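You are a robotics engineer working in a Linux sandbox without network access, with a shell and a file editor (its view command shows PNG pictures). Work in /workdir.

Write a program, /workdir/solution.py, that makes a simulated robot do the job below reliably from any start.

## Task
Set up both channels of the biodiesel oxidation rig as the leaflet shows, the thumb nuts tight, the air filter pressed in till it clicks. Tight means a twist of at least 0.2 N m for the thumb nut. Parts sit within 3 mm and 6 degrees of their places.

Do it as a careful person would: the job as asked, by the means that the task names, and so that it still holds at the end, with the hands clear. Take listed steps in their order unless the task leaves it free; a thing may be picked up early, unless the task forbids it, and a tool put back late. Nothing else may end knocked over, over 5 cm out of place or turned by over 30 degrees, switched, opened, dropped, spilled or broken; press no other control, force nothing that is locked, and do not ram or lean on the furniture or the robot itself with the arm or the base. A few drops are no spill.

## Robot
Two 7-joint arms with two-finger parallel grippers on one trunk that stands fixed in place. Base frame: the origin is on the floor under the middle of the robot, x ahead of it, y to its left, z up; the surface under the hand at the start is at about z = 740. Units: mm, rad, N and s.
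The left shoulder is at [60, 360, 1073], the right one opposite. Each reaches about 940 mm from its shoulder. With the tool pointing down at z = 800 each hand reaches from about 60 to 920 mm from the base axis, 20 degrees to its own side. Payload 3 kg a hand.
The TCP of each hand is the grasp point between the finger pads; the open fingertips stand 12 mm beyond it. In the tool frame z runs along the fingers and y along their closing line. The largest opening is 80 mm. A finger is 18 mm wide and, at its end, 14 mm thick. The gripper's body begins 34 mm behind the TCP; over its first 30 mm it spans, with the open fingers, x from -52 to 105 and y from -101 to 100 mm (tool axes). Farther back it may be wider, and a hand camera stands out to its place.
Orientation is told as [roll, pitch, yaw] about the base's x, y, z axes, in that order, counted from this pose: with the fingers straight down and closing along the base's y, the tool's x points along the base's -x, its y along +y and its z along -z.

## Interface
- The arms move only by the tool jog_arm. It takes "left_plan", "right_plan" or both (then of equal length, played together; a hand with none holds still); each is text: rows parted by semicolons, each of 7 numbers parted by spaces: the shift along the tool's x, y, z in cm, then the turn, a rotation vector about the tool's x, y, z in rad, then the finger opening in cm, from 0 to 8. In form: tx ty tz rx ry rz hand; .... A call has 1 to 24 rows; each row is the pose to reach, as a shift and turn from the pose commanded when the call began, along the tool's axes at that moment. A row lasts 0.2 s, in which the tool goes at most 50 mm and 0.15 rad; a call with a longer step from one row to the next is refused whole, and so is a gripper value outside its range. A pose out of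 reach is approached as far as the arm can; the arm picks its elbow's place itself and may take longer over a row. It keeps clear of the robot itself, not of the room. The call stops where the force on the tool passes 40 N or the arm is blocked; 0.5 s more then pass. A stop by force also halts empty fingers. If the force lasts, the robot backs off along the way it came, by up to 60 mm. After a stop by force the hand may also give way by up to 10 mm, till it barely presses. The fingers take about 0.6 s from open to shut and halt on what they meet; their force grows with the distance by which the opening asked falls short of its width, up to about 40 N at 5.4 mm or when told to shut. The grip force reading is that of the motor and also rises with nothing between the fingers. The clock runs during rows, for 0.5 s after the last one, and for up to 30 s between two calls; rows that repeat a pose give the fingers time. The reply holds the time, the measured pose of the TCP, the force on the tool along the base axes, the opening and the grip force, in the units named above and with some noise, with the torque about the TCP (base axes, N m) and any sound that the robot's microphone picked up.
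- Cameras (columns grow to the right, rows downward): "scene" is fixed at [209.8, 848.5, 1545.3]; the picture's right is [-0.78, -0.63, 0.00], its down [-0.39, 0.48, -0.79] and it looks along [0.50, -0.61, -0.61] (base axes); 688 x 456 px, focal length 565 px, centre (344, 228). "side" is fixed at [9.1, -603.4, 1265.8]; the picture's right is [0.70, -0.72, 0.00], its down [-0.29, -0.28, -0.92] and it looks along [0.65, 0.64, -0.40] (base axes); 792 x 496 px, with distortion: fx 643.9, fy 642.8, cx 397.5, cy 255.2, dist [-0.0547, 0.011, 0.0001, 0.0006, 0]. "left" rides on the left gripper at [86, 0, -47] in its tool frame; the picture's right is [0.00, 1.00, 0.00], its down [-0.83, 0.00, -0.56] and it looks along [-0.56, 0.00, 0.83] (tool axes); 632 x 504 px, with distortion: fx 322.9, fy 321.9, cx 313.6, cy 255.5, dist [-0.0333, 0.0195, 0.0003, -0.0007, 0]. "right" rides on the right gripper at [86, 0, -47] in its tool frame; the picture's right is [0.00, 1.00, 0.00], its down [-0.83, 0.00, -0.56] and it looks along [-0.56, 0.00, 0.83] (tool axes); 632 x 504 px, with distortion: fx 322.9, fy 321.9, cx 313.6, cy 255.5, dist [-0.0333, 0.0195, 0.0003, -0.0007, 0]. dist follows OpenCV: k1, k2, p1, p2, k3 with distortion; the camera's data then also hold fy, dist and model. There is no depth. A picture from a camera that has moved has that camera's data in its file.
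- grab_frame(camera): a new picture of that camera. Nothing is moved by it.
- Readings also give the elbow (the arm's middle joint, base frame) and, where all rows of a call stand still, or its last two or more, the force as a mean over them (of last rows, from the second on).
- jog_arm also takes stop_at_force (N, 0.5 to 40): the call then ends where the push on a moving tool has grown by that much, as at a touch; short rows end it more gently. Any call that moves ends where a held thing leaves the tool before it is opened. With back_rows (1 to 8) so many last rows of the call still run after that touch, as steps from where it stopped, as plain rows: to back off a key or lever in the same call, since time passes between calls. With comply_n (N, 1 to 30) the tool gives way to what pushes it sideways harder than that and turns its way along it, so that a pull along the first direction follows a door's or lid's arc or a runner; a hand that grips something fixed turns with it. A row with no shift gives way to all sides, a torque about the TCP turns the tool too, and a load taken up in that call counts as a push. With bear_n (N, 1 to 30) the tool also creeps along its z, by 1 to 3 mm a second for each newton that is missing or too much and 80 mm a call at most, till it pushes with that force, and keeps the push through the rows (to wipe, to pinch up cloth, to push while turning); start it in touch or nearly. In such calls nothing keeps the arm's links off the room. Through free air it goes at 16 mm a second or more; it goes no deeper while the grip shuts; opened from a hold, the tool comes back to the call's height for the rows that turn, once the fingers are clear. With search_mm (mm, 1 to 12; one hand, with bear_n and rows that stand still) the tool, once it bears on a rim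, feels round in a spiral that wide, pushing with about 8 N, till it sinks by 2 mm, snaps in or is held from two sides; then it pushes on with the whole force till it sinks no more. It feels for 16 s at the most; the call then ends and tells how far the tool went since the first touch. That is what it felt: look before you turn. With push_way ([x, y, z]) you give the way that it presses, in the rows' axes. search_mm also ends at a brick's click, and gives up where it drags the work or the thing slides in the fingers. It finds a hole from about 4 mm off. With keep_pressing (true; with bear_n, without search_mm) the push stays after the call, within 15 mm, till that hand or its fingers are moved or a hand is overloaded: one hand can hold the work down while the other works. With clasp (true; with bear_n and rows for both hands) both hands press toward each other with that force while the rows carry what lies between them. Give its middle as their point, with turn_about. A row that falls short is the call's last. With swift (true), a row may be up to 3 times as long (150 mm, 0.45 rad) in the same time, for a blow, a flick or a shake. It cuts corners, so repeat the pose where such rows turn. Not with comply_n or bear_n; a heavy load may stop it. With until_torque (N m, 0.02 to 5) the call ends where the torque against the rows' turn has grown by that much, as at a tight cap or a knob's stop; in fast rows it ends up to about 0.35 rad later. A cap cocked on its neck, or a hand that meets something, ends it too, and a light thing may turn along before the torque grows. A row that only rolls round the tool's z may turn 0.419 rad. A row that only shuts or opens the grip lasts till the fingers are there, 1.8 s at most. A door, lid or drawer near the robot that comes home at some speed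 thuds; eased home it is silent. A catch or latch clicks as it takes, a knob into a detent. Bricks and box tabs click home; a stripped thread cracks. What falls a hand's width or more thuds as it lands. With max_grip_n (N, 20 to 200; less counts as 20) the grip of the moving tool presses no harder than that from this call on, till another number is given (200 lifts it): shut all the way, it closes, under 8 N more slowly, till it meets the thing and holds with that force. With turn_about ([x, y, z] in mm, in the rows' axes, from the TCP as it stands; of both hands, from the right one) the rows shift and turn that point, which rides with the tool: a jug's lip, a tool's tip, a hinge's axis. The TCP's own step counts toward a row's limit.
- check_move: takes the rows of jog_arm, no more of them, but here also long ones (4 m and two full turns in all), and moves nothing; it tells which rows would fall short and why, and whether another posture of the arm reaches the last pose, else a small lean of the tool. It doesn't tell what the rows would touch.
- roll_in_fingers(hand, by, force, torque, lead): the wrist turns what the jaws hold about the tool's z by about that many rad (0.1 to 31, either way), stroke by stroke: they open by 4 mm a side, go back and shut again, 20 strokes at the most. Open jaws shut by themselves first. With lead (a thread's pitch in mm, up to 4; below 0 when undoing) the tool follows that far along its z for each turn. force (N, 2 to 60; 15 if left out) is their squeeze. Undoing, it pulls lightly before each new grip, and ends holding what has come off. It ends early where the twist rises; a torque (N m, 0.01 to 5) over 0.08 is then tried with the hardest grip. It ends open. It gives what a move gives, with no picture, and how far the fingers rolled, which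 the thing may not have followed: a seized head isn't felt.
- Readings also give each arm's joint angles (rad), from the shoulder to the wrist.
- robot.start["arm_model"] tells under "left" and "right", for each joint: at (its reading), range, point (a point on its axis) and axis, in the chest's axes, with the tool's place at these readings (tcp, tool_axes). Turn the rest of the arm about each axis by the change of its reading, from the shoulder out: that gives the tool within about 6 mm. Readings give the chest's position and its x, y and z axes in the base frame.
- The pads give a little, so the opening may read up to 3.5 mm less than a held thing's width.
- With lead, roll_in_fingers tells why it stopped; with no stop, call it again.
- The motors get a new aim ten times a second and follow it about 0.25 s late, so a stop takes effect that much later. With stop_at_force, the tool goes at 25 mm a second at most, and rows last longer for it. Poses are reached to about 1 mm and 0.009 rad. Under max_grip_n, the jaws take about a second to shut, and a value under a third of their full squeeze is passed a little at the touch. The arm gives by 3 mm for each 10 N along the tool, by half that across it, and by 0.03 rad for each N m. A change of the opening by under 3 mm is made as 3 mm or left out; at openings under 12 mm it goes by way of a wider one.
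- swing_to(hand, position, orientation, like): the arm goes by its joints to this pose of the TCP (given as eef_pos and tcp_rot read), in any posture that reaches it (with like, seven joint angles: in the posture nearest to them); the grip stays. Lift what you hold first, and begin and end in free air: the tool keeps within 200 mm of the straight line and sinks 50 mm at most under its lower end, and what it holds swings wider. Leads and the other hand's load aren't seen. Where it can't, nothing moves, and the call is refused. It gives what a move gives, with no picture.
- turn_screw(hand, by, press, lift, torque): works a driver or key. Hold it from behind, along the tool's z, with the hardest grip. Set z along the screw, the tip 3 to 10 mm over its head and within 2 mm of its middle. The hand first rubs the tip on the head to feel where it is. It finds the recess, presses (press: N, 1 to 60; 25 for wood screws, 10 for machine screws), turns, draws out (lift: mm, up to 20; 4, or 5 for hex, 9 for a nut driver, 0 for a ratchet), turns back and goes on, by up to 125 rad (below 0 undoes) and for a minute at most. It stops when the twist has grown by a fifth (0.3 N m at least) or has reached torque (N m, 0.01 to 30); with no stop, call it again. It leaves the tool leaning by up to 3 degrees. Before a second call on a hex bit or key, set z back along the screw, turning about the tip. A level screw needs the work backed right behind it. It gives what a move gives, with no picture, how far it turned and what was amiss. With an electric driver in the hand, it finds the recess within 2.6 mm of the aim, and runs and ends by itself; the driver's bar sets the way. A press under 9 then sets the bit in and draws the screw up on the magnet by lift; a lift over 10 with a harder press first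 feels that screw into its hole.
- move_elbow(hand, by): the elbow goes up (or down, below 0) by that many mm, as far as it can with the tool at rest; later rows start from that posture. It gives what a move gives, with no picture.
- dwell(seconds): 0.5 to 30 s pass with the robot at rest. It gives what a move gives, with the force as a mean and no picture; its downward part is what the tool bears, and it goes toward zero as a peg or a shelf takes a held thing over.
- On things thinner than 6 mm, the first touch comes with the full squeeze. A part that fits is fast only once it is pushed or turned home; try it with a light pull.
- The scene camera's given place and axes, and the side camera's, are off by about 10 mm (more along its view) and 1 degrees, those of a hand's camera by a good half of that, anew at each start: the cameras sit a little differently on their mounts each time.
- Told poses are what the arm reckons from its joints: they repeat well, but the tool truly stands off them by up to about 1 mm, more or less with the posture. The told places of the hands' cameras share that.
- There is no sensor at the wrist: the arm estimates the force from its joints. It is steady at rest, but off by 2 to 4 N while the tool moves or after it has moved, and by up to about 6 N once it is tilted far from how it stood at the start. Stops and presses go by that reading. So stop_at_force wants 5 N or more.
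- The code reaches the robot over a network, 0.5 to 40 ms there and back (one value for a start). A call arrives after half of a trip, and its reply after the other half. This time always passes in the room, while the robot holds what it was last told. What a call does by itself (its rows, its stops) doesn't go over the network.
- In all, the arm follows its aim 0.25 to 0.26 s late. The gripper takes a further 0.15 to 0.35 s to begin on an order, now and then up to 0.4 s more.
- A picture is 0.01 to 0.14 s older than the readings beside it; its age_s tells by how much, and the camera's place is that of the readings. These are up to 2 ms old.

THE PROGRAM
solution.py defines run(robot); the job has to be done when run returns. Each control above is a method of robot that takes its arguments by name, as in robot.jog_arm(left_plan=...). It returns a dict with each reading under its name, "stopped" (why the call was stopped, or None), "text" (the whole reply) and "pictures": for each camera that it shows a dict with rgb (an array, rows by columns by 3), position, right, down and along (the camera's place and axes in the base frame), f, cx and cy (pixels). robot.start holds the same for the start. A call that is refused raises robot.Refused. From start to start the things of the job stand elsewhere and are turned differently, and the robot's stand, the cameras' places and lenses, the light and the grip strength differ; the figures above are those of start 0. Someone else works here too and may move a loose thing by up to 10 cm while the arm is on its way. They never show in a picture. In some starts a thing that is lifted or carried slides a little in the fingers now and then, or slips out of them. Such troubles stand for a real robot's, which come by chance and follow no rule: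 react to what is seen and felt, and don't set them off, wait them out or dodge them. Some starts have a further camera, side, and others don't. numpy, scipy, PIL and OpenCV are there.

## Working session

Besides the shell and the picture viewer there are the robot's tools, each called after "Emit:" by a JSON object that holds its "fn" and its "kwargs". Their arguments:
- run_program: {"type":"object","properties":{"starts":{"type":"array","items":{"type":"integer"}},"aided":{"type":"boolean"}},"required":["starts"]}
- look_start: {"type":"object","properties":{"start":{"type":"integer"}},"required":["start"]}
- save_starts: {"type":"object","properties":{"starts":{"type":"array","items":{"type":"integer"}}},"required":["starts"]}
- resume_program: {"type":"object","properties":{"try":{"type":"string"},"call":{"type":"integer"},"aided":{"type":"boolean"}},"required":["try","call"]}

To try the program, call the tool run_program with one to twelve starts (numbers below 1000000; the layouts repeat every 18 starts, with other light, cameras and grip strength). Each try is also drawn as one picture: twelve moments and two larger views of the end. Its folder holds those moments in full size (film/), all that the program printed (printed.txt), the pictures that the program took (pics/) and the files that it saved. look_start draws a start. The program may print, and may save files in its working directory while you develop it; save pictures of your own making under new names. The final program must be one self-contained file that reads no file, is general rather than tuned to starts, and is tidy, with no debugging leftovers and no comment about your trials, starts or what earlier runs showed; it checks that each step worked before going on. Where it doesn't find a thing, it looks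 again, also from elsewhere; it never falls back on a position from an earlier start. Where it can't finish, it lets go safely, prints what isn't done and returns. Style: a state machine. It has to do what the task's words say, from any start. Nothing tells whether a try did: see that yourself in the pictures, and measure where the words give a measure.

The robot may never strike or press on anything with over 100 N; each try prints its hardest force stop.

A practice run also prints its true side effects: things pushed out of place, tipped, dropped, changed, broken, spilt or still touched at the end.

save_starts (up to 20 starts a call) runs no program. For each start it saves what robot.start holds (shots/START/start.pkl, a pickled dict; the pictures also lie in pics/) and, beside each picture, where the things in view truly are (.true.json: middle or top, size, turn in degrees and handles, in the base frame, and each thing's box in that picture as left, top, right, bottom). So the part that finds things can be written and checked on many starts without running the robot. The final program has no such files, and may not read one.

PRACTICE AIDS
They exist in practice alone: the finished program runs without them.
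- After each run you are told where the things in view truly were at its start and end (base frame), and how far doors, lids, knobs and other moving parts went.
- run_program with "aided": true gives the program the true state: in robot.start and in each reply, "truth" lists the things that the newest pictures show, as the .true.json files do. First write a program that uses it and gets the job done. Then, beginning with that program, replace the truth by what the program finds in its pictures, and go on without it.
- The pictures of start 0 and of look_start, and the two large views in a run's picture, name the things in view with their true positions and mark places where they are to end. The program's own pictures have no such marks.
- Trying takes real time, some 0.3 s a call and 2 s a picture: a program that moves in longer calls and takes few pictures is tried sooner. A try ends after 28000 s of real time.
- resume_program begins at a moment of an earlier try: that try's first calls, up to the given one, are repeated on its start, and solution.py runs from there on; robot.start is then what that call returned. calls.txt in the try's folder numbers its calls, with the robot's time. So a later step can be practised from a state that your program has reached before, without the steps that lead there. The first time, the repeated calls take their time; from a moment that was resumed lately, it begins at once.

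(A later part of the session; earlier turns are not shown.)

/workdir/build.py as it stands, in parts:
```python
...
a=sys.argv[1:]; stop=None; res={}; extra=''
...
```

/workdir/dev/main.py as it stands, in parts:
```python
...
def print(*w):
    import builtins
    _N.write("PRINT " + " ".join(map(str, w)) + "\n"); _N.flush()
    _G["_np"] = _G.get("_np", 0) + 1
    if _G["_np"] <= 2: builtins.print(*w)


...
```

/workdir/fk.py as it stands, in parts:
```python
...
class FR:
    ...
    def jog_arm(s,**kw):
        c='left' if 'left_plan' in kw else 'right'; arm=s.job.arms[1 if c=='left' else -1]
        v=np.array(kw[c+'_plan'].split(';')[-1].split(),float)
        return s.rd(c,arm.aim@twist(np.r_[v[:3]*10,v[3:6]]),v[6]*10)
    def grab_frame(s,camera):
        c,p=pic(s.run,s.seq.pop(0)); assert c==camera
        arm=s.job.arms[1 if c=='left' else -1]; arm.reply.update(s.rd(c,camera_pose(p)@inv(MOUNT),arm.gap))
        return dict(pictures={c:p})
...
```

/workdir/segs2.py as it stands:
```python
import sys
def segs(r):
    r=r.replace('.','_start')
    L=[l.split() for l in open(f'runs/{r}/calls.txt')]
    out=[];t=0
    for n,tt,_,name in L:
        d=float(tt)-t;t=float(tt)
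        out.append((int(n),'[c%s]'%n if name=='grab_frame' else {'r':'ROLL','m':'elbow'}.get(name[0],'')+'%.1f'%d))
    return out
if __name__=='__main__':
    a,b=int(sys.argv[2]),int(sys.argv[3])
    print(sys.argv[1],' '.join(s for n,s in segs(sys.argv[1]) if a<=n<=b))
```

```bash
cd /workdir && grep -n -A40 "^#25[468] roll" runs/038_start128/log.txt | grep -v -E "left_|chest|elbow|joint angles" | cut -c1-300 | head -90; sed -n 360,398p runs/038_start128/notes.txt | cut -c1-200; python3 segs2.py 038.128 205 260; grep -h STOPPED runs/0[23]*/log.txt | grep -E "fingers rolled" | sort | uniq -c
```

```text
4488:#254 roll_in_fingers {'hand': 'right', 'by': 16, 'force': 15, 'torque': 0.45, 'lead': 1.25}
4489-time_s: 634.6
4499-right_eef_pos: [724.6, -25.9, 895.3]
4500-right_tcp_rot: [0.0, -0.002, -1.353]
4501-right_force: [1.0, -1.6, -2.3]
4502-right_mean force: [1.03, -1.51, -2.37]
4503-right_wrist_torque: [0.18, 0.03, 0.04]
4504-right_finger_gap: 37.8
4505-right_grasp_force: 0.2
4510-fingers rolled: 12.566
4511-strokes: 6
4512-STOPPED=None KEYS=['fingers rolled', 'strokes']
4513-
4514-#255 jog_arm {'right_plan': '2 rows .. -0.08883 0.01796 -0.15398 0.00024 0.00232 -0.00000 3.50000'}
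4515-time_s: 635.5
4524-right_eef_pos: [725.2, -27.5, 896.5]
4525-right_tcp_rot: [0.0, -0.002, -1.353]
4526-right_force: [1.2, -1.3, -2.3]
4527-right_wrist_torque: [0.12, 0.04, 0.0]
4528-right_finger_gap: 34.7
--
4537:#256 roll_in_fingers {'hand': 'right', 'by': 16, 'force': 15, 'torque': 0.45, 'lead': 1.25}
4538-time_s: 708.6
4548-right_eef_pos: [725.1, -26.0, 895.5]
4549-right_tcp_rot: [-0.003, -0.007, -1.366]
4550-right_force: [-0.6, -0.9, -0.8]
4551-right_mean force: [-1.12, -1.31, -0.45]
4552-right_wrist_torque: [0.09, -0.18, 0.08]
4553-right_finger_gap: 37.8
4554-right_grasp_force: 0.0
4559-fingers rolled: 15.708
4560-strokes: 6
4561-STOPPED=None KEYS=['fingers rolled', 'strokes']
4562-
4563-#257 jog_arm {'right_plan': '2 rows .. -0.06926 -0.02822 -0.13359 -0.00276 0.00732 -0.00000 3.50000'}
4564-time_s: 710.0
4573-right_eef_pos: [724.7, -26.9, 896.5]
4574-right_tcp_rot: [0.002, 0.0, -1.367]
4575-right_force: [-0.3, -0.5, -1.0]
4576-right_wrist_torque: [0.07, -0.26, 0.06]
4577-right_finger_gap: 34.7
--
4586:#258 roll_in_fingers {'hand': 'right', 'by': 16, 'force': 15, 'torque': 0.45, 'lead': 1.25}
4587-time_s: 770.5
4597-right_eef_pos: [724.2, -25.8, 895.8]
4598-right_tcp_rot: [0.0, 0.008, -1.39]
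4599-right_force: [1.3, -0.7, -0.8]
4600-right_mean force: [2.57, -0.11, -0.64]
4601-right_wrist_torque: [0.01, 0.09, 0.0]
4602-right_finger_gap: 37.8
4603-right_grasp_force: 0.1
4608-fingers rolled: 12.566
4609-strokes: 5
4610-STOPPED=None KEYS=['fingers rolled', 'strokes']
4611-
4612-#259 jog_arm {'right_plan': '3 rows .. 0.00000 0.00000 -0.00000 0.00000 -0.00000 -0.00000 3.50000'}
4613-time_s: 772.1
4623-right_eef_pos: [724.1, -25.8, 895.8]
4624-right_tcp_rot: [0.0, 0.008, -1.39]
4625-right_force: [1.3, -0.7, -0.8]
4626-right_mean force: [1.28, -0.72, -0.75]
 242 -- engage
 246 pulled [0. 0. 0.] [-1.4 -3.  -4.5] [-0.44  0.31  4.64] None
 248 -- tighten
 250 rolled 16.00 False 1.45 [-0.18 -0.06 -1.04] 
 252 rolled 15.71 False -1.67 [ 0.1  -0.11 -1.14] 
 254 rolled 12.57 False -4.17 [-0.35  0.79 -1.54] 
 256 rolled 15.71 False -7.30 [ 0.12  0.6  -1.34] 
 258 rolled 12.57 False -9.80 [-0.78  1.05 -1.04] 
 260 -- miss
 260 SETBACK 1 search
 260 -- search
 262 look [ 0.11 -0.04 -0.    0.24 -0.45 -0.01] [0.76 0.83 0.78] [428.  65.  83.]
 264 look [-0.15 -0.02 -0.07  0.22 -0.4  -0.03] [0.72 0.85 0.93] [388.  13.  29.]
 266 look [-0.01  0.11  0.06 -0.19 -0.19  0.39] [0.85 0.   0.7 ] [421.   0.  57.]
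 266 search ['nut'] [724.16 -26.49 824.7 ] 3
 266   try nut 0.97 12.23 [724.95 -27.58 887.66] 0.00
 266   try nut 0.35 1.56 [653.59 -63.96 747.  ] 0.00
 266   try nut 0.13 -1.07 [ 759.46 -122.47  747.03] 3.14
 266 found nut [724.95 -27.58 887.66] 0.00 evidence 12.23
=== [('nut', -1)] call 266 t=784
 266 plan nut right seat 7.84 [724.95 -27.61 896.66] 1.52 [724.93 -27.49 896.7 ] 1.52 0.00
 266 -- approach
 268 look [ 0.02 -0.01 -0.09  0.53 -0.26 -0.14] [0.81 1.   0.  ] [394.  54.   0.]
 268 refit 0.92 83.00 [0. 0. 0.]
 268 located 0.92 [-0.02  0.13 -0.01  0.86  1.69 -0.  ]
 268 -- grasp
 270 down True [-0.01 -0.09 -0.12  0.   -0.   -0.  ]
 271 gap 24.50 [ 1.2  0.5 -0.2]
 272 look [ 0.11  0.01  0.02  0.12  0.01 -0.09] [0.84 0.88 0.  ] [151.  16.   0.]
 272 gripped [0.86] [57.] [ 0.04  0.35  0.01  0.    0.   -0.02] [-0.37 -0.04  0.5 ]
 272 -- insert
 273 lowered True [-0.18  0.58 -0.37] [ 1.   0.5 -0.2]
 273 -- engage
 277 pulled [-0.1  0.  -0. ] [6.7 3.4 0.4] [-1.07  1.21 -2.37] None
 279 -- tighten
 281 rolled 5.51 True -3.57 [-0.55 -0.59 -4.07] 
 283 -- check
 284 look [ 0.06 -0.02 -0.01  0.48 -0.75 -0.27] [0.77 0.51 0.64] [379.  61.  72.]
 284 check 0.95 82.00 [ 0.03 -0.13 -0.05  0.97 -0.78  0.  ]
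038.128 0.9 1.2 1.1 [c208] 3.9 [c210] 2.8 [c212] 4.8 [c214] 7.6 [c216] 1.4 1.4 1.7 [c220] 3.9 [c222] 1.1 5.3 2.4 [c226] 6.9 [c228] 1.6 1.7 1.3 [c232] 2.6 [c234] 1.3 1.3 1.5 [c238] 3.6 [c240] 1.1 2.0 3.9 5.1 3.3 1.5 0.9 1.9 0.9 ROLL62.2 1.4 ROLL62.3 0.9 ROLL67.2 0.9 ROLL73.1 1.4 ROLL60.5 1.6 1.3
    101 STOPPED=None KEYS=['fingers rolled', 'strokes']
      2 STOPPED=None KEYS=['stops so far', 'fingers rolled', 'strokes']
     48 STOPPED=the twist at the wrist rose to the torque asked for KEYS=['fingers rolled', 'strokes']
      1 STOPPED=the twist at the wrist rose to the torque asked for KEYS=['stops so far', 'fingers rolled', 'strokes']
```

```bash
cd /workdir && cp solution.py final_043.py && cat > dev/twist.py <<'E'
import numpy as np
def run(robot):
    r = robot.start
    h = 'left' if r['left_eef_pos'][2] < r['right_eef_pos'][2] else 'right'
    print(h, r['stopped'], r.get('fingers rolled'), r.get('strokes'), r[h+'_eef_pos'], r[h+'_joint angles'])
    def jog(rz, gap, n=1, tag=''):
        r = robot.jog_arm(**{h+'_plan': ';'.join(['0 0 0 0 0 %f %f' % (rz, gap)]*n)})
        d = [robot.dwell(seconds=0.5) for _ in range(2)]
        print(tag, '%.3f' % rz, 'yaw %.3f' % r[h+'_tcp_rot'][2], 'Tz', r[h+'_wrist_torque'][2], [x[h+'_wrist_torque'][2] for x in d],
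              'gap', r[h+'_finger_gap'], 'grip', r[h+'_grasp_force'], 'F', d[-1][h+'_force'], r['stopped'], r.get('heard', ''))
    jog(0, 3.6, 2, 'open')
    for s in (0.05, 0.05, -0.05, -0.05): jog(s, 3.6, 1, 'free')
    jog(0, 0, 3, 'shut')
    for s in [0.015]*6 + [0.05]*4 + [0.1]*3: jog(s, 0, 1, 'tighten')
    jog(0, 3.6, 3, 'open')
    jog(0, 0, 3, 'shut')
    for s in [0.015]*6 + [0.05]*4 + [0.1]*6: jog(-s, 0, 1, 'undo')
    for s in [0.1]*12: jog(s, 0, 1, 'again')
    jog(0, 3.6, 3, 'open')
E
cp dev/twist.py solution.py
```

```text
(no output)
```

Emit:
{"fn": "resume_program", "kwargs": {"try": "043_start148", "call": 289}}

```text
start 148: the program ran to its end; ended at 1221 s after 150 calls; force stops 0; side effects: none; picture: runs/044_start148/film.png
truly, at the start (base frame, mm): heat sleeve middle [691.0, 228.0, 769.0], turned -117.0 degrees; reaction tube middle [775.0, 407.0, 806.0], turned -90.0 degrees; measuring cup middle [629.0, 396.0, 775.0], turned -110.0 degrees; cup cover middle [607.0, 284.0, 752.0], turned -98.0 degrees; tube head middle [564.0, 177.0, 747.0], turned 90.0 degrees; air lance middle [780.0, 300.0, 817.0], turned 0.0 degrees; electrode middle [757.0, -160.0, 788.0], turned -90.0 degrees; vapour bridge middle [807.0, -190.0, 796.0], turned -90.0 degrees; heat sleeve middle [694.0, -170.0, 769.0], turned -64.0 degrees; reaction tube middle [775.0, 347.0, 806.0], turned -90.0 degrees; measuring cup middle [634.0, -326.0, 775.0], turned -76.0 degrees; cup cover middle [590.0, -180.0, 752.0], turned 102.0 degrees; tube head middle [573.0, -52.0, 747.0], turned -58.0 degrees; air lance middle [780.0, 258.0, 817.0], turned 0.0 degrees; electrode middle [757.0, -210.0, 788.0], turned -90.0 degrees; vapour bridge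 middle [807.0, -290.0, 796.0], turned -90.0 degrees
truly, at the end (base frame, mm): heat sleeve middle [725.0, 92.0, 779.0], turned -87.0 degrees; reaction tube middle [724.0, 92.0, 813.0], turned -157.0 degrees; measuring cup middle [726.0, 167.0, 830.0], turned -165.0 degrees; cup cover middle [726.0, 156.0, 870.0], turned -91.0 degrees; tube head middle [724.0, 104.0, 874.0], turned 87.0 degrees; air lance middle [780.0, 300.0, 817.0], turned 0.0 degrees; electrode middle [757.0, -160.0, 788.0], turned -90.0 degrees; vapour bridge middle [807.0, -190.0, 796.0], turned -90.0 degrees; heat sleeve middle [725.0, 8.0, 779.0], turned -19.0 degrees; reaction tube middle [726.0, 8.0, 813.0], turned -75.0 degrees; measuring cup middle [725.0, -67.0, 830.0], turned -29.0 degrees; cup cover middle [725.0, -56.0, 870.0], turned 89.0 degrees; tube head middle [726.0, -4.0, 874.0], turned -91.0 degrees; air lance middle [780.0, 258.0, 817.0], turned 0.0 degrees; electrode middle [757.0, -210.0, 788.0], turned -90.0 degrees; vapour bridge middle [807.0, -290.0, 796.0], turned -90.0 degrees
[1.9, 0.0, 1.0] None 
undo -0.015 yaw 1.751 Tz 0.04 [0.11, 0.2] gap 23.5 grip 43.8 F [1.0, -1.8, 1.0] None 
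undo -0.015 yaw 1.763 Tz -0.08 [-0.07, 0.19] gap 23.5 grip 44.3 F [2.3, -2.1, 1.2] None 
undo -0.015 yaw 1.775 Tz -0.11 [-0.04, -0.05] gap 23.5 grip 44.3 F [-0.3, 0.6, 2.2] None 
undo -0.015 yaw 1.786 Tz -0.16 [-0.18, 0.01] gap 23.5 grip 44.1 F [1.0, 0.6, 1.8] None 
undo -0.015 yaw 1.796 Tz -0.32 [-0.14, -0.13] gap 23.2 grip 43.7 F [0.6, -1.4, 1.4] None 
undo -0.050 yaw 1.838 Tz -0.55 [-0.3, -0.16] gap 23.5 grip 44.1 F [0.4, -1.5, 1.4] None 
undo -0.050 yaw 1.890 Tz -0.49 [-0.37, -0.2] gap 23.5 grip 43.9 F [1.0, -1.6, 2.1] None 
undo -0.050 yaw 1.942 Tz -0.54 [-0.42, -0.17] gap 23.5 grip 44.4 F [1.1, -1.4, 1.3] None 
undo -0.050 yaw 1.997 Tz -0.35 [-0.14, -0.04] gap 23.5 grip 44.1 F [-0.8, -0.4, 2.3] None 
undo -0.100 yaw 2.096 Tz -0.25 [-0.14, -0.15] gap 23.5 grip 44.2 F [-0.3, -1.5, 2.2] None 
undo -0.100 yaw 2.201 Tz -0.21 [-0.1, -0.05] gap 23.5 grip 43.6 F [1.4, -0.1, 2.5] None 
undo -0.100 yaw 2.306 Tz -0.05 [-0.02, -0.03] gap 23.5 grip 43.8 F [0.4, -1.6, 1.7] None 
undo -0.100 yaw 2.403 Tz -0.05 [-0.01, 0.0] gap 23.5 grip 43.9 F [1.8, -1.4, -0.1] None 
undo -0.100 yaw 2.503 Tz -0.05 [-0.07, -0.08] gap 23.5 grip 43.9 F [1.4, -1.4, -0.1] None 
undo -0.100 yaw 2.607 Tz -0.05 [-0.03, -0.01] gap 23.5 grip 43.8 F [0.5, -0.2, 1.2] None 
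again 0.100 yaw 2.512 Tz -0.11 [-0.16, -0.14] gap 23.5 grip 44.0 F [0.5, 0.3, 1.7] None 
again 0.100 yaw 2.410 Tz 0.01 [-0.05, -0.06] gap 23.5 grip 44.1 F [2.0, -1.6, 2.0] None 
again 0.100 yaw 2.308 Tz 0.07 [-0.02, -0.01] gap 23.5 grip 44.4 F [-0.1, -0.2, 2.5] None 
again 0.100 yaw 2.211 Tz 0.21 [0.14, 0.1] gap 23.5 grip 44.0 F [-0.3, -0.1, 1.8] None 
again 0.100 yaw 2.114 Tz 0.28 [0.07, 0.18] gap 23.2 grip 44.0 F [1.9, 0.3, 1.7] None 
again 0.100 yaw 2.019 Tz 0.31 [0.17, 0.24] gap 23.2 grip 44.1 F [2.0, -0.4, 0.3] None 
again 0.100 yaw 1.924 Tz 0.43 [0.36, 0.17] gap 23.5 grip 44.3 F [2.2, -3.7, 1.4] None 
again 0.100 yaw 1.824 Tz 0.35 [0.19, 0.1] gap 23.5 grip 44.2 F [1.2, -2.1, 1.4] None 
again 0.100 yaw 1.729 Tz 0.33 [0.17, 0.15] gap 23.8 grip 43.7 F [2.8, -5.2, 0.2] None 
again 0.100 yaw 1.726 Tz 0.2 [0.16, 0.21] gap 23.8 grip 44.3 F [4.0, -5.4, 0.0] None 
again 0.100 yaw 1.726 Tz 0.13 [0.18, 0.17] gap 23.8 grip 43.9 F [3.0, -5.8, 0.1] None 
again 0.100 yaw 1.726 Tz 0.23 [0.25, 0.15] gap 23.5 grip 43.5 F [2.5, -4.8, 0.1] None 
open 0.000 yaw 1.724 Tz -0.1 [-0.09, -0.09] gap 35.6 grip 0.1 F [-0.4, -0.3, 0.3] None
```

```bash
cd /workdir && cp final_043.py solution.py
```

```text
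(no output)
```

```bash
cd /workdir && head -32 runs/044_start148/printed.txt
```

```text
left None 13.963 5 [724.3, 127.1, 897.4] [-0.206, 0.803, 0.695, 1.532, -0.571, 1.011, -3.332]
open 0.000 yaw 2.306 Tz -0.05 [-0.05, -0.05] gap 36.4 grip 0.0 F [1.2, -0.5, 1.2] None 
free 0.050 yaw 2.255 Tz -0.04 [-0.05, -0.05] gap 36.4 grip 0.1 F [1.3, 0.4, 0.7] None 
free 0.050 yaw 2.208 Tz -0.06 [-0.06, -0.05] gap 36.4 grip 0.1 F [1.4, -1.0, 0.9] None 
free -0.050 yaw 2.253 Tz -0.16 [-0.17, -0.17] gap 36.4 grip 0.0 F [1.6, -0.5, 0.8] None 
free -0.050 yaw 2.302 Tz -0.13 [-0.14, -0.15] gap 36.4 grip 0.1 F [-0.5, -0.7, 1.6] None 
shut 0.000 yaw 2.311 Tz -0.29 [-0.03, 0.03] gap 24.9 grip 43.8 F [2.2, -0.7, 1.0] None 
tighten 0.015 yaw 2.304 Tz 0.19 [-0.14, -0.2] gap 24.9 grip 44.2 F [-0.6, -0.2, 1.4] None 
tighten 0.015 yaw 2.292 Tz 0.2 [0.04, -0.05] gap 24.9 grip 44.1 F [-3.2, 1.9, 1.0] None 
tighten 0.015 yaw 2.271 Tz 0.17 [0.13, 0.09] gap 24.9 grip 44.2 F [1.8, 1.4, 1.2] None 
tighten 0.015 yaw 2.257 Tz 0.09 [-0.15, 0.0] gap 24.9 grip 44.0 F [0.0, 2.5, 2.3] None 
tighten 0.015 yaw 2.241 Tz 0.01 [0.0, -0.05] gap 24.9 grip 43.7 F [1.2, -0.2, 1.1] None 
tighten 0.015 yaw 2.225 Tz -0.03 [-0.01, -0.37] gap 24.9 grip 44.0 F [-0.8, 0.9, 1.6] None 
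tighten 0.050 yaw 2.170 Tz 0.08 [-0.23, -0.28] gap 24.9 grip 43.4 F [-1.0, -1.6, 2.4] None 
tighten 0.050 yaw 2.124 Tz -0.05 [0.04, -0.03] gap 24.9 grip 44.1 F [3.1, 0.4, 0.7] None 
tighten 0.050 yaw 2.070 Tz -0.02 [-0.13, -0.27] gap 24.6 grip 44.2 F [1.6, -0.6, 0.3] None 
tighten 0.050 yaw 2.021 Tz -0.03 [-0.14, -0.15] gap 24.4 grip 44.4 F [1.7, 1.0, 1.5] None 
tighten 0.100 yaw 1.913 Tz -0.22 [-0.21, -0.28] gap 23.5 grip 44.5 F [-1.0, 1.9, 1.6] None 
tighten 0.100 yaw 1.831 Tz 0.34 [0.25, 0.27] gap 23.5 grip 44.2 F [3.3, -1.5, 1.1] None 
tighten 0.100 yaw 1.726 Tz 0.14 [0.18, 0.13] gap 23.8 grip 44.0 F [2.6, 2.4, 0.9] None 
open 0.000 yaw 1.729 Tz -0.08 [-0.09, -0.08] gap 35.8 grip 0.0 F [1.0, -0.7, 0.9] None 
shut 0.000 yaw 1.735 Tz 0.14 [0.25, 0.17] gap 23.8 grip 43.8 F [0.3, -0.4, 0.8] None 
undo -0.015 yaw 1.738 Tz 0.07 [0.22, 0.28] gap 23.8 grip 44.5 F [1.9, 0.0, 1.0] None 
undo -0.015 yaw 1.751 Tz 0.04 [0.11, 0.2] gap 23.5 grip 43.8 F [1.0, -1.8, 1.0] None 
undo -0.015 yaw 1.763 Tz -0.08 [-0.07, 0.19] gap 23.5 grip 44.3 F [2.3, -2.1, 1.2] None 
undo -0.015 yaw 1.775 Tz -0.11 [-0.04, -0.05] gap 23.5 grip 44.3 F [-0.3, 0.6, 2.2] None 
undo -0.015 yaw 1.786 Tz -0.16 [-0.18, 0.01] gap 23.5 grip 44.1 F [1.0, 0.6, 1.8] None 
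undo -0.015 yaw 1.796 Tz -0.32 [-0.14, -0.13] gap 23.2 grip 43.7 F [0.6, -1.4, 1.4] None 
undo -0.050 yaw 1.838 Tz -0.55 [-0.3, -0.16] gap 23.5 grip 44.1 F [0.4, -1.5, 1.4] None 
undo -0.050 yaw 1.890 Tz -0.49 [-0.37, -0.2] gap 23.5 grip 43.9 F [1.0, -1.6, 2.1] None 
undo -0.050 yaw 1.942 Tz -0.54 [-0.42, -0.17] gap 23.5 grip 44.4 F [1.1, -1.4, 1.3] None 
undo -0.050 yaw 1.997 Tz -0.35 [-0.14, -0.04] gap 23.5 grip 44.1 F [-0.8, -0.4, 2.3] None 
```

```bash
cd /workdir && cat > dev/twist2.py <<'E'
import numpy as np
def run(robot):
    r = robot.start
    h = 'left' if r['left_eef_pos'][2] < r['right_eef_pos'][2] else 'right'
    def jog(rz, gap, n=1):
        return robot.jog_arm(**{h+'_plan': ';'.join(['0 0 0 0 0 %f %f' % (rz*(k+1)/n, gap) for k in range(n)])})
    def roll(t):
        r = robot.roll_in_fingers(hand=h, by=15, force=15, torque=t, lead=1.25)
        print('roll', t, r['stopped'], r['fingers rolled'], r['strokes'], 'yaw', r[h+'_tcp_rot'][2], 'z', r[h+'_eef_pos'][2])
    def undo():
        jog(0.1, 3.6); base = jog(-0.1, 3.6)[h+'_wrist_torque'][2]
        jog(0, 0, 3)
        print(' loosening, N m per 0.06 rad:', ['%.2f' % (base - jog(-0.06, 0)[h+'_wrist_torque'][2]) for _ in range(16)])
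        jog(-0.6, 0, 5); jog(0, 3.6, 3); jog(1.56, 3.6, 12)
    for t in (0.375, 0.3):
        roll(t)
    undo()
    for t in (0.3, 0.3, 0.375):
        roll(t); undo()
E
cp dev/twist2.py solution.py
```

```text
(no output)
```

Emit:
{"fn": "resume_program", "kwargs": {"try": "043_start148", "call": 289}}

```text
start 148: the program ran to its end; ended at 1329 s after 93 calls; force stops 0; side effects: none; picture: runs/045_start148/film.png
truly, at the start (base frame, mm): heat sleeve middle [691.0, 228.0, 769.0], turned -117.0 degrees; reaction tube middle [775.0, 407.0, 806.0], turned -90.0 degrees; measuring cup middle [629.0, 396.0, 775.0], turned -110.0 degrees; cup cover middle [607.0, 284.0, 752.0], turned -98.0 degrees; tube head middle [564.0, 177.0, 747.0], turned 90.0 degrees; air lance middle [780.0, 300.0, 817.0], turned 0.0 degrees; electrode middle [757.0, -160.0, 788.0], turned -90.0 degrees; vapour bridge middle [807.0, -190.0, 796.0], turned -90.0 degrees; heat sleeve middle [694.0, -170.0, 769.0], turned -64.0 degrees; reaction tube middle [775.0, 347.0, 806.0], turned -90.0 degrees; measuring cup middle [634.0, -326.0, 775.0], turned -76.0 degrees; cup cover middle [590.0, -180.0, 752.0], turned 102.0 degrees; tube head middle [573.0, -52.0, 747.0], turned -58.0 degrees; air lance middle [780.0, 258.0, 817.0], turned 0.0 degrees; electrode middle [757.0, -210.0, 788.0], turned -90.0 degrees; vapour bridge middle [807.0, -290.0, 796.0], turned -90.0 degrees
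truly, at the end (base frame, mm): heat sleeve middle [725.0, 92.0, 779.0], turned -87.0 degrees; reaction tube middle [724.0, 92.0, 813.0], turned -157.0 degrees; measuring cup middle [725.0, 167.0, 830.0], turned -165.0 degrees; cup cover middle [725.0, 156.0, 870.0], turned -89.0 degrees; tube head middle [725.0, 104.0, 874.0], turned 89.0 degrees; air lance middle [780.0, 300.0, 817.0], turned 0.0 degrees; electrode middle [757.0, -160.0, 788.0], turned -90.0 degrees; vapour bridge middle [807.0, -190.0, 796.0], turned -90.0 degrees; heat sleeve middle [725.0, 8.0, 779.0], turned -19.0 degrees; reaction tube middle [726.0, 8.0, 813.0], turned -75.0 degrees; measuring cup middle [725.0, -67.0, 830.0], turned -29.0 degrees; cup cover middle [725.0, -56.0, 870.0], turned 89.0 degrees; tube head middle [726.0, -4.0, 874.0], turned -91.0 degrees; air lance middle [780.0, 258.0, 817.0], turned 0.0 degrees; electrode middle [757.0, -210.0, 788.0], turned -90.0 degrees; heat probe middle [687.0, 50.0, 792.0], turned -96.0 degrees
roll 0.375 the twist at the wrist rose to the torque asked for 8.622 7 yaw 1.023 z 898.0
roll 0.3 the twist at the wrist rose to the torque asked for 6.283 4 yaw -1.335 z 898.2
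 loosening, N m per 0.06 rad: ['0.31', '0.49', '0.46', '0.24', '0.11', '0.19', '0.13', '0.12', '0.09', '0.20', '0.15', '0.19', '0.11', '0.10', '-0.02', '0.01']
roll 0.3 the twist at the wrist rose to the torque asked for 3.124 4 yaw -0.297 z 898.1
 loosening, N m per 0.06 rad: ['0.24', '0.17', '0.09', '0.17', '0.14', '0.14', '0.12', '0.06', '0.03', '0.09', '0.15', '0.19', '0.29', '0.24', '0.22', '0.27']
roll 0.3 the twist at the wrist rose to the torque asked for 1.798 3 yaw -1.133 z 898.7
 loosening, N m per 0.06 rad: ['0.17', '0.27', '0.16', '0.10', '0.11', '0.11', '-0.02', '0.02', '0.03', '0.01', '0.02', '-0.02', '-0.05', '-0.13', '-0.12', '0.02']
roll 0.375 the twist at the wrist rose to the torque asked for 3.857 4 yaw -1.91 z 899.2
 loosening, N m per 0.06 rad: ['0.32', '0.08', '-0.02', '-0.04', '0.03', '-0.15', '-0.24', '-0.15', '-0.07', '0.04', '-0.01', '-0.02', '-0.03', '-0.02', '-0.13', '-0.11']
```

```bash
cd /workdir && cp final_043.py solution.py && grep -n -B3 -A16 "def tighten" src/f_job.py; grep -n NUT_TORQUE src/*.py
```

```text
757-        arm.grip(self.hold.width + TAKE)
758-        return self.tighten
759-
760:    def tighten(self):
761-        """Run the nut down its stud till the twist is reached."""
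762-        arm, tight, height = self.arm, False, self.off_seat()[2]
763-        self.held = inv(tool_pose(self.part.kind.grip))
764-        while not tight and height > -9:
765-            self.hold.put = arm.tool
766-            arm.move(raised(self.home(), max(height, 0)))
767-            arm.read(self.robot.roll_in_fingers(hand=arm.name, by=15, force=15, torque=NUT_TORQUE, lead=THREAD_PITCH))
768-            arm.resync()
769-            if arm.gap < self.hold.width / 2:
770-                raise Slipped
771-            tight = "rose to the torque" in arm.reply["text"]
772-            height -= max(arm.reply["fingers rolled"], 4) * THREAD_PITCH / (2 * np.pi)
773-            note("rolled", arm.reply["fingers rolled"], tight, height, self.off_seat(), arm.heard[-20:])
774-        self.let_go(TAKE)
775-        return self.check if tight else self.miss
776-
src/f_job.py:253:NUT_TORQUE = 0.45
src/f_job.py:748:            arm.play([nut @ pose(yaw=a) @ inv(self.held) for a in angles], bear_n=5, until_torque=NUT_TORQUE)
src/f_job.py:767:            arm.read(self.robot.roll_in_fingers(hand=arm.name, by=15, force=15, torque=NUT_TORQUE, lead=THREAD_PITCH))
```

```bash
cd /workdir && cat > solution.py <<'E'
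def run(robot):
    r = robot.grab_frame(camera='left')
    print(type(r.get('truth')))
    t = r.get('truth')
    for x in (t if isinstance(t, list) else t.items()): print(str(x)[:260])
E
```

```text
(no output)
```

Emit:
{"fn": "resume_program", "kwargs": {"try": "043_start148", "call": 289, "aided": true}}

```text
start 148: the program ran to its end; ended at 1077 s after 1 calls; force stops 0; side effects: none; picture: runs/046_start148/film.png
truly, at the start (base frame, mm): heat sleeve middle [691.0, 228.0, 769.0], turned -117.0 degrees; reaction tube middle [775.0, 407.0, 806.0], turned -90.0 degrees; measuring cup middle [629.0, 396.0, 775.0], turned -110.0 degrees; cup cover middle [607.0, 284.0, 752.0], turned -98.0 degrees; tube head middle [564.0, 177.0, 747.0], turned 90.0 degrees; air lance middle [780.0, 300.0, 817.0], turned 0.0 degrees; electrode middle [757.0, -160.0, 788.0], turned -90.0 degrees; vapour bridge middle [807.0, -190.0, 796.0], turned -90.0 degrees; heat sleeve middle [694.0, -170.0, 769.0], turned -64.0 degrees; reaction tube middle [775.0, 347.0, 806.0], turned -90.0 degrees; measuring cup middle [634.0, -326.0, 775.0], turned -76.0 degrees; cup cover middle [590.0, -180.0, 752.0], turned 102.0 degrees; tube head middle [573.0, -52.0, 747.0], turned -58.0 degrees; air lance middle [780.0, 258.0, 817.0], turned 0.0 degrees; electrode middle [757.0, -210.0, 788.0], turned -90.0 degrees; vapour bridge middle [807.0, -290.0, 796.0], turned -90.0 degrees
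truly, at the end (base frame, mm): heat sleeve middle [725.0, 92.0, 779.0], turned -87.0 degrees; reaction tube middle [724.0, 92.0, 813.0], turned -158.0 degrees; measuring cup middle [726.0, 167.0, 830.0], turned -165.0 degrees; cup cover middle [726.0, 156.0, 870.0], turned -91.0 degrees; tube head middle [724.0, 104.0, 874.0], turned 87.0 degrees; air lance middle [780.0, 300.0, 817.0], turned 0.0 degrees; electrode middle [757.0, -160.0, 788.0], turned -90.0 degrees; vapour bridge middle [807.0, -190.0, 796.0], turned -90.0 degrees; heat sleeve middle [725.0, 8.0, 779.0], turned -19.0 degrees; reaction tube middle [726.0, 8.0, 813.0], turned -75.0 degrees; measuring cup middle [725.0, -67.0, 830.0], turned -29.0 degrees; cup cover middle [725.0, -56.0, 870.0], turned 89.0 degrees; tube head middle [726.0, -4.0, 874.0], turned -91.0 degrees; air lance middle [780.0, 258.0, 817.0], turned 0.0 degrees; electrode middle [757.0, -210.0, 788.0], turned -90.0 degrees; heat probe middle [687.0, 50.0, 792.0], turned -96.0 degrees
<class 'list'>
{'name': 'heat sleeve', 'centre': [725.0, 92.0, 779.0], 'size': [46.0, 46.0, 58.0], 'yaw': -87.0, 'tilt': 0, 'foot_top_z': [750.0, 808.0]}
{'name': 'reaction tube', 'centre': [724.0, 92.0, 813.0], 'size': [32.0, 32.0, 120.0], 'yaw': -158.0, 'tilt': 0, 'foot_top_z': [753.0, 873.0]}
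{'name': 'measuring cup', 'centre': [726.0, 167.0, 830.0], 'size': [50.0, 50.0, 70.0], 'yaw': -165.0, 'tilt': 0, 'foot_top_z': [795.0, 865.0]}
{'name': 'cup cover', 'centre': [726.0, 156.0, 870.0], 'size': [76.0, 54.0, 23.0], 'yaw': -91.0, 'tilt': 0, 'foot_top_z': [858.0, 881.0]}
{'name': 'tube head', 'centre': [724.0, 104.0, 874.0], 'size': [63.0, 38.0, 15.0], 'yaw': 87.0, 'tilt': 0, 'foot_top_z': [866.0, 881.0]}
{'name': 'air lance', 'centre': [780.0, 300.0, 817.0], 'size': [60.0, 12.0, 147.0], 'yaw': 0.0, 'tilt': 2, 'foot_top_z': [742.0, 891.0]}
{'name': 'electrode', 'centre': [757.0, -160.0, 788.0], 'size': [18.0, 18.0, 84.0], 'yaw': -90.0, 'tilt': 0, 'foot_top_z': [746.0, 830.0]}
{'name': 'vapour bridge', 'centre': [807.0, -190.0, 796.0], 'size': [66.0, 12.0, 56.0], 'yaw': -90.0, 'tilt': 0, 'foot_top_z': [768.0, 824.0]}
{'name': 'heat sleeve', 'centre': [725.0, 8.0, 779.0], 'size': [46.0, 46.0, 58.0], 'yaw': -19.0, 'tilt': 0, 'foot_top_z': [750.0, 808.0]}
{'name': 'reaction tube', 'centre': [726.0, 8.0, 813.0], 'size': [32.0, 32.0, 120.0], 'yaw': -75.0, 'tilt': 0, 'foot_top_z': [753.0, 873.0]}
{'name': 'measuring cup', 'centre': [725.0, -67.0, 830.0], 'size': [50.0, 50.0, 70.0], 'yaw': -29.0, 'tilt': 0, 'foot_top_z': [795.0, 865.0]}
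{'name': 'cup cover', 'centre': [725.0, -56.0, 870.0], 'size': [76.0, 54.0, 23.0], 'yaw': 89.0, 'tilt': 0, 'foot_top_z': [858.0, 881.0]}
{'name': 'tube head', 'centre': [726.0, -4.0, 874.0], 'size': [63.0, 38.0, 15.0], 'yaw': -91.0, 'tilt': 0, 'foot_top_z': [866.0, 881.0]}
{'name': 'air lance', 'centre': [780.0, 258.0, 817.0], 'size': [60.0, 12.0, 147.0], 'yaw': 0.0, 'tilt': 2, 'foot_top_z': [742.0, 891.0]}
{'name': 'electrode', 'centre': [757.0, -210.0, 788.0], 'size': [18.0, 18.0, 84.0], 'yaw': -90.0, 'tilt': 0, 'foot_top_z': [746.0, 830.0]}
{'name': 'heat probe', 'centre': [687.0, 50.0, 792.0], 'size': [14.0, 14.0, 66.0], 'yaw': -96.0, 'tilt': 0, 'foot_top_z': [759.0, 825.0]}
```

```bash
cd /workdir && cp final_043.py solution.py && cat runs/046*/printed.txt; ls runs/046*/pics
```

```text
<class 'list'>
{'name': 'heat sleeve', 'centre': [725.0, 92.0, 779.0], 'size': [46.0, 46.0, 58.0], 'yaw': -87.0, 'tilt': 0, 'foot_top_z': [750.0, 808.0]}
{'name': 'reaction tube', 'centre': [724.0, 92.0, 813.0], 'size': [32.0, 32.0, 120.0], 'yaw': -158.0, 'tilt': 0, 'foot_top_z': [753.0, 873.0]}
{'name': 'measuring cup', 'centre': [726.0, 167.0, 830.0], 'size': [50.0, 50.0, 70.0], 'yaw': -165.0, 'tilt': 0, 'foot_top_z': [795.0, 865.0]}
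{'name': 'cup cover', 'centre': [726.0, 156.0, 870.0], 'size': [76.0, 54.0, 23.0], 'yaw': -91.0, 'tilt': 0, 'foot_top_z': [858.0, 881.0]}
{'name': 'tube head', 'centre': [724.0, 104.0, 874.0], 'size': [63.0, 38.0, 15.0], 'yaw': 87.0, 'tilt': 0, 'foot_top_z': [866.0, 881.0]}
{'name': 'air lance', 'centre': [780.0, 300.0, 817.0], 'size': [60.0, 12.0, 147.0], 'yaw': 0.0, 'tilt': 2, 'foot_top_z': [742.0, 891.0]}
{'name': 'electrode', 'centre': [757.0, -160.0, 788.0], 'size': [18.0, 18.0, 84.0], 'yaw': -90.0, 'tilt': 0, 'foot_top_z': [746.0, 830.0]}
{'name': 'vapour bridge', 'centre': [807.0, -190.0, 796.0], 'size': [66.0, 12.0, 56.0], 'yaw': -90.0, 'tilt': 0, 'foot_top_z': [768.0, 824.0]}
{'name': 'heat sleeve', 'centre': [725.0, 8.0, 779.0], 'size': [46.0, 46.0, 58.0], 'yaw': -19.0, 'tilt': 0, 'foot_top_z': [750.0, 808.0]}
{'name': 'reaction tube', 'centre': [726.0, 8.0, 813.0], 'size': [32.0, 32.0, 120.0], 'yaw': -75.0, 'tilt': 0, 'foot_top_z': [753.0, 873.0]}
{'name': 'measuring cup', 'centre': [725.0, -67.0, 830.0], 'size': [50.0, 50.0, 70.0], 'yaw': -29.0, 'tilt': 0, 'foot_top_z': [795.0, 865.0]}
{'name': 'cup cover', 'centre': [725.0, -56.0, 870.0], 'size': [76.0, 54.0, 23.0], 'yaw': 89.0, 'tilt': 0, 'foot_top_z': [858.0, 881.0]}
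{'name': 'tube head', 'centre': [726.0, -4.0, 874.0], 'size': [63.0, 38.0, 15.0], 'yaw': -91.0, 'tilt': 0, 'foot_top_z': [866.0, 881.0]}
{'name': 'air lance', 'centre': [780.0, 258.0, 817.0], 'size': [60.0, 12.0, 147.0], 'yaw': 0.0, 'tilt': 2, 'foot_top_z': [742.0, 891.0]}
{'name': 'electrode', 'centre': [757.0, -210.0, 788.0], 'size': [18.0, 18.0, 84.0], 'yaw': -90.0, 'tilt': 0, 'foot_top_z': [746.0, 830.0]}
{'name': 'heat probe', 'centre': [687.0, 50.0, 792.0], 'size': [14.0, 14.0, 66.0], 'yaw': -96.0, 'tilt': 0, 'foot_top_z': [759.0, 825.0]}
341_left.json
341_left.png
```

```bash
cd /workdir && md5sum solution.py final_043.py && ls -d runs/04* | tr '\n' ' '; grep -n -A12 '"nut"' src/b_shapes.py | head -50; grep -n '"nut"' src/e_planning.py
```

```text
870e82d97a0cc1b00cefda9bcb75dc8f  solution.py
870e82d97a0cc1b00cefda9bcb75dc8f  final_043.py
runs/040_start129 runs/040_start130 runs/040_start131 runs/040_start132 runs/040_start133 runs/040_start134 runs/040_start135 runs/040_start136 runs/040_start137 runs/040_start138 runs/040_start139 runs/040_start140 runs/041_start132 runs/042_start132 runs/043_start141 runs/043_start142 runs/043_start143 runs/043_start144 runs/043_start145 runs/043_start146 runs/043_start147 runs/043_start148 runs/043_start149 runs/043_start150 runs/043_start151 runs/043_start152 runs/044_start148 runs/045_start148 runs/046_start148 169:          "cup": glass_shape(25, 70), "cover": cover_shape(), "head": head_shape(), "nut": nut_shape(),
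170-          "lance": lance_shape(), "bridge": bridge_shape(), "electrode": electrode_shape(),
171-          "probe": probe_shape(), "filter": filter_shape(),
172-          "glass rack": rack_shape(76, 204), "electrode rack": rack_shape(80, 210)}
173-
174-# What each rack holds, and where in its own frame.
175-SLOTS = {"glass rack": [("lance", pose(-23.5, -83.5, 5) @ turn(y=0.022)),
176-                        ("lance", pose(-23.5, -41.5, 5) @ turn(y=0.022)),
177-                        ("tube", pose(-1, 5.5, 6)), ("tube", pose(-1, 65.5, 6))],
178-         "electrode rack": [("bridge", pose(30, 55, 28, np.pi / 2)), ("bridge", pose(30, -45, 28, np.pi / 2)),
179-                            ("electrode", pose(-20, 85, 6)), ("electrode", pose(-20, 35, 6)),
180-                            ("probe", pose(-20, -20, 6)), ("filter", pose(-20, -75, 30))]}
181-
45:         "nut": Kind("thumb nut", (0, 0, 16), 26, (11,), flat=True),
61:          "nut": ([BOTTOM], [(0, 0.5, 26)]),
```

View /workdir/runs/046_start148/pics/341_left.png

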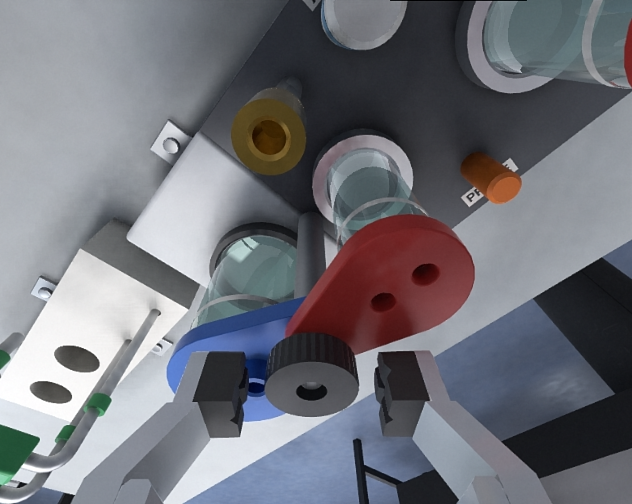

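```bash
cd /workdir && cat build.py; ls dev; cat dev/nonuts.py; grep -n -A6 "def nut_shape" src/b_shapes.py; grep -n -A28 "^class View" src/a_vision.py; grep -n "def " src/a_vision.py | sed -n 1,60p; python3 - <<'E'
import cv2
im=cv2.imread('runs/046_start148/pics/341_left.png')[310:430,240:385]
cv2.imwrite('/tmp/a.png',cv2.resize(cv2.convertScaleAbs(im,alpha=2.5),None,fx=7,fy=7,interpolation=cv2.INTER_CUBIC))
E
```

```text
#!/usr/bin/env python3
"""build.py [--stop kind,side] [--resume run.start:call:state,...] [--extra file]"""
import sys, glob, pickle, base64, re
a=sys.argv[1:]; stop=None; res={}; extra=''
if '--stop' in a: k,s=a[a.index('--stop')+1].split(','); stop=(k,int(s))
if '--resume' in a:
  for item in a[a.index('--resume')+1].split(','):
    run,call,want=item.split(':'); call=int(call); run=run.replace('.','_start')
    log=open(f'runs/{run}/log.txt').read(); t=float(re.search(r'time_s: ([\d.]+)',log[log.index('\n#%d '%call):])[1])
    f=open(f'runs/{run}/states.pkl','rb')
    while True:
        n,state,blob=pickle.load(f)
        if n==call and want==state: res[t]=(n,state,base64.b64encode(blob).decode()); print('resume at',n,state,t); break
if '--extra' in a: extra=open(a[a.index('--extra')+1]).read()
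src=''.join(open(f).read() for f in sorted(glob.glob('src/[a-f]_*.py')))
src+=open('dev/rec.py').read()+'\nDEV_STOP=%r\nDEV_RESUME=%r\n'%(stop,res)+open('dev/main.py').read()+extra
compile(src,'solution.py','exec'); open('solution.py','w').write(src)
drops.py
hand.py
main.py
nonuts.py
rec.py
rigdrop.py
survey.py
topple.py
topple2.py
twist.py
twist2.py
x1.py
x2.py
x3.py

_choose = Job.choose
def choose(self):
    while self.todo and self.todo[0][0] == "nut":
        p = Part("nut", self.bench.seat(*self.todo[0])); p.step = self.todo.pop(0); self.bench.parts.append(p)
    return _choose(self)
Job.choose = choose
97:def nut_shape():
98-    s = Shape()
99-    s.cylinder(0, 0, 4, 14, 13)
100-    s.cylinder(0, 0, 0, 4, 8, (True, False))
101-    s.circle(0, 0, 14, 4, 1)
102-    s.circle(0, 0, 0, 4, 1)
103-    s.paint("black", [(x, y, 11) for x, y in ((7, 0), (-7, 0), (0, 7), (0, -7))])
230:class View:
231-    """A picture, with the pose that its camera had and the hand as it stood in the camera's frame."""
232-
233-    def __init__(self, picture, T, hand):
234-        self.picture, self.T, self.hand = picture, T, hand
235-        self.rgb = np.asarray(picture["rgb"])
236-        self.image = cv2.GaussianBlur(self.rgb.astype(np.float32), (0, 0), 0.6)
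237-        self.f = np.array([picture["f"], picture.get("fy", picture["f"])], float)
238-        self.c = np.array([picture["cx"], picture["cy"]], float)
239-        self.dist = np.array(picture.get("dist", np.zeros(5)), float)
240-        self.size = np.array(self.rgb.shape[1::-1])
241-        self.fields, self.masks = {}, {}
242-
243-    @property
244-    def eye(self):
245-        return self.T[:3, 3]
246-
247-    def lens(self, q):
248-        """Pixels of points that are given in the camera's frame."""
249-        z = np.maximum(q[..., 2], 1.0)
250-        x, y = np.clip(q[..., 0] / z, -2, 2), np.clip(q[..., 1] / z, -2, 2)
251-        k1, k2, p1, p2, k3 = self.dist
252-        r = x * x + y * y
253-        s = 1 + r * (k1 + r * (k2 + r * k3))
254-        return np.stack([x * s + 2 * p1 * x * y + p2 * (r + 2 * x * x),
255-                         y * s + p1 * (r + 2 * y * y) + 2 * p2 * x * y], -1) * self.f + self.c
256-
257-    def project(self, points):
258-        return self.lens(apply(inv(self.T), points))
23:def pose(x=0.0, y=0.0, z=0.0, yaw=0.0):
28:def twist(v):
36:def untwist(T):
40:def turn(x=0.0, y=0.0, z=0.0):
44:def apply(T, points):
48:def unit(v):
52:def yaw_of(T):
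56:def lean_of(T):
60:def wrap(a):
73:    def __init__(self, clear=False):
80:    def paint(self, colour, spots, depth=0.0):
84:    def add(self, other, T):
93:    def edge(self, points, along, outward, sign=0, radius=0.0):
98:    def circle(self, x, y, z, r, sign=0, start=0.0, end=2 * np.pi):
104:    def line(self, a, b, outward=(0, 0, 0), sign=0, radius=0.0):
109:    def rod(self, a, b, r, sign=0):
114:    def cylinder(self, x, y, z0, z1, r, ends=(True, True), sign=0):
122:    def box(self, lo, hi, inset=2.0, foot=True):
136:    def done(self):
149:    def skin(self):
151:        def marks(a, b, step=5.0):
164:    def outline(self, eye):
172:    def contains(self, points):
178:    def hides(self, points, eye, grow):
183:        def crossed(lo, hi):
209:    def __init__(self, shape, T):
213:    def middle(self):
217:def finger_shape(gap):
233:    def __init__(self, picture, T, hand):
244:    def eye(self):
247:    def lens(self, q):
257:    def project(self, points):
260:    def inside(self, pixels, margin=4):
263:    def sample(self, pixels, image=None):
273:    def sees(self, points, scene, own=None, through_glass=True):
289:    def edges_of(self, body, scene):
304:    def field(self, scale):
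315:    def mask(self, colour):
333:    def contrast(self, pixels, normals, signs, offsets):
344:    def nearest_edges(self, pixels, normals, signs, reach):
368:    def __init__(self, movers, spread, frame=None):
374:    def change(self, step):
381:def fit(views, bodies, unknowns, scene, reaches=(6, 4, 2.5, 2, 1.5, 1.5)):
```

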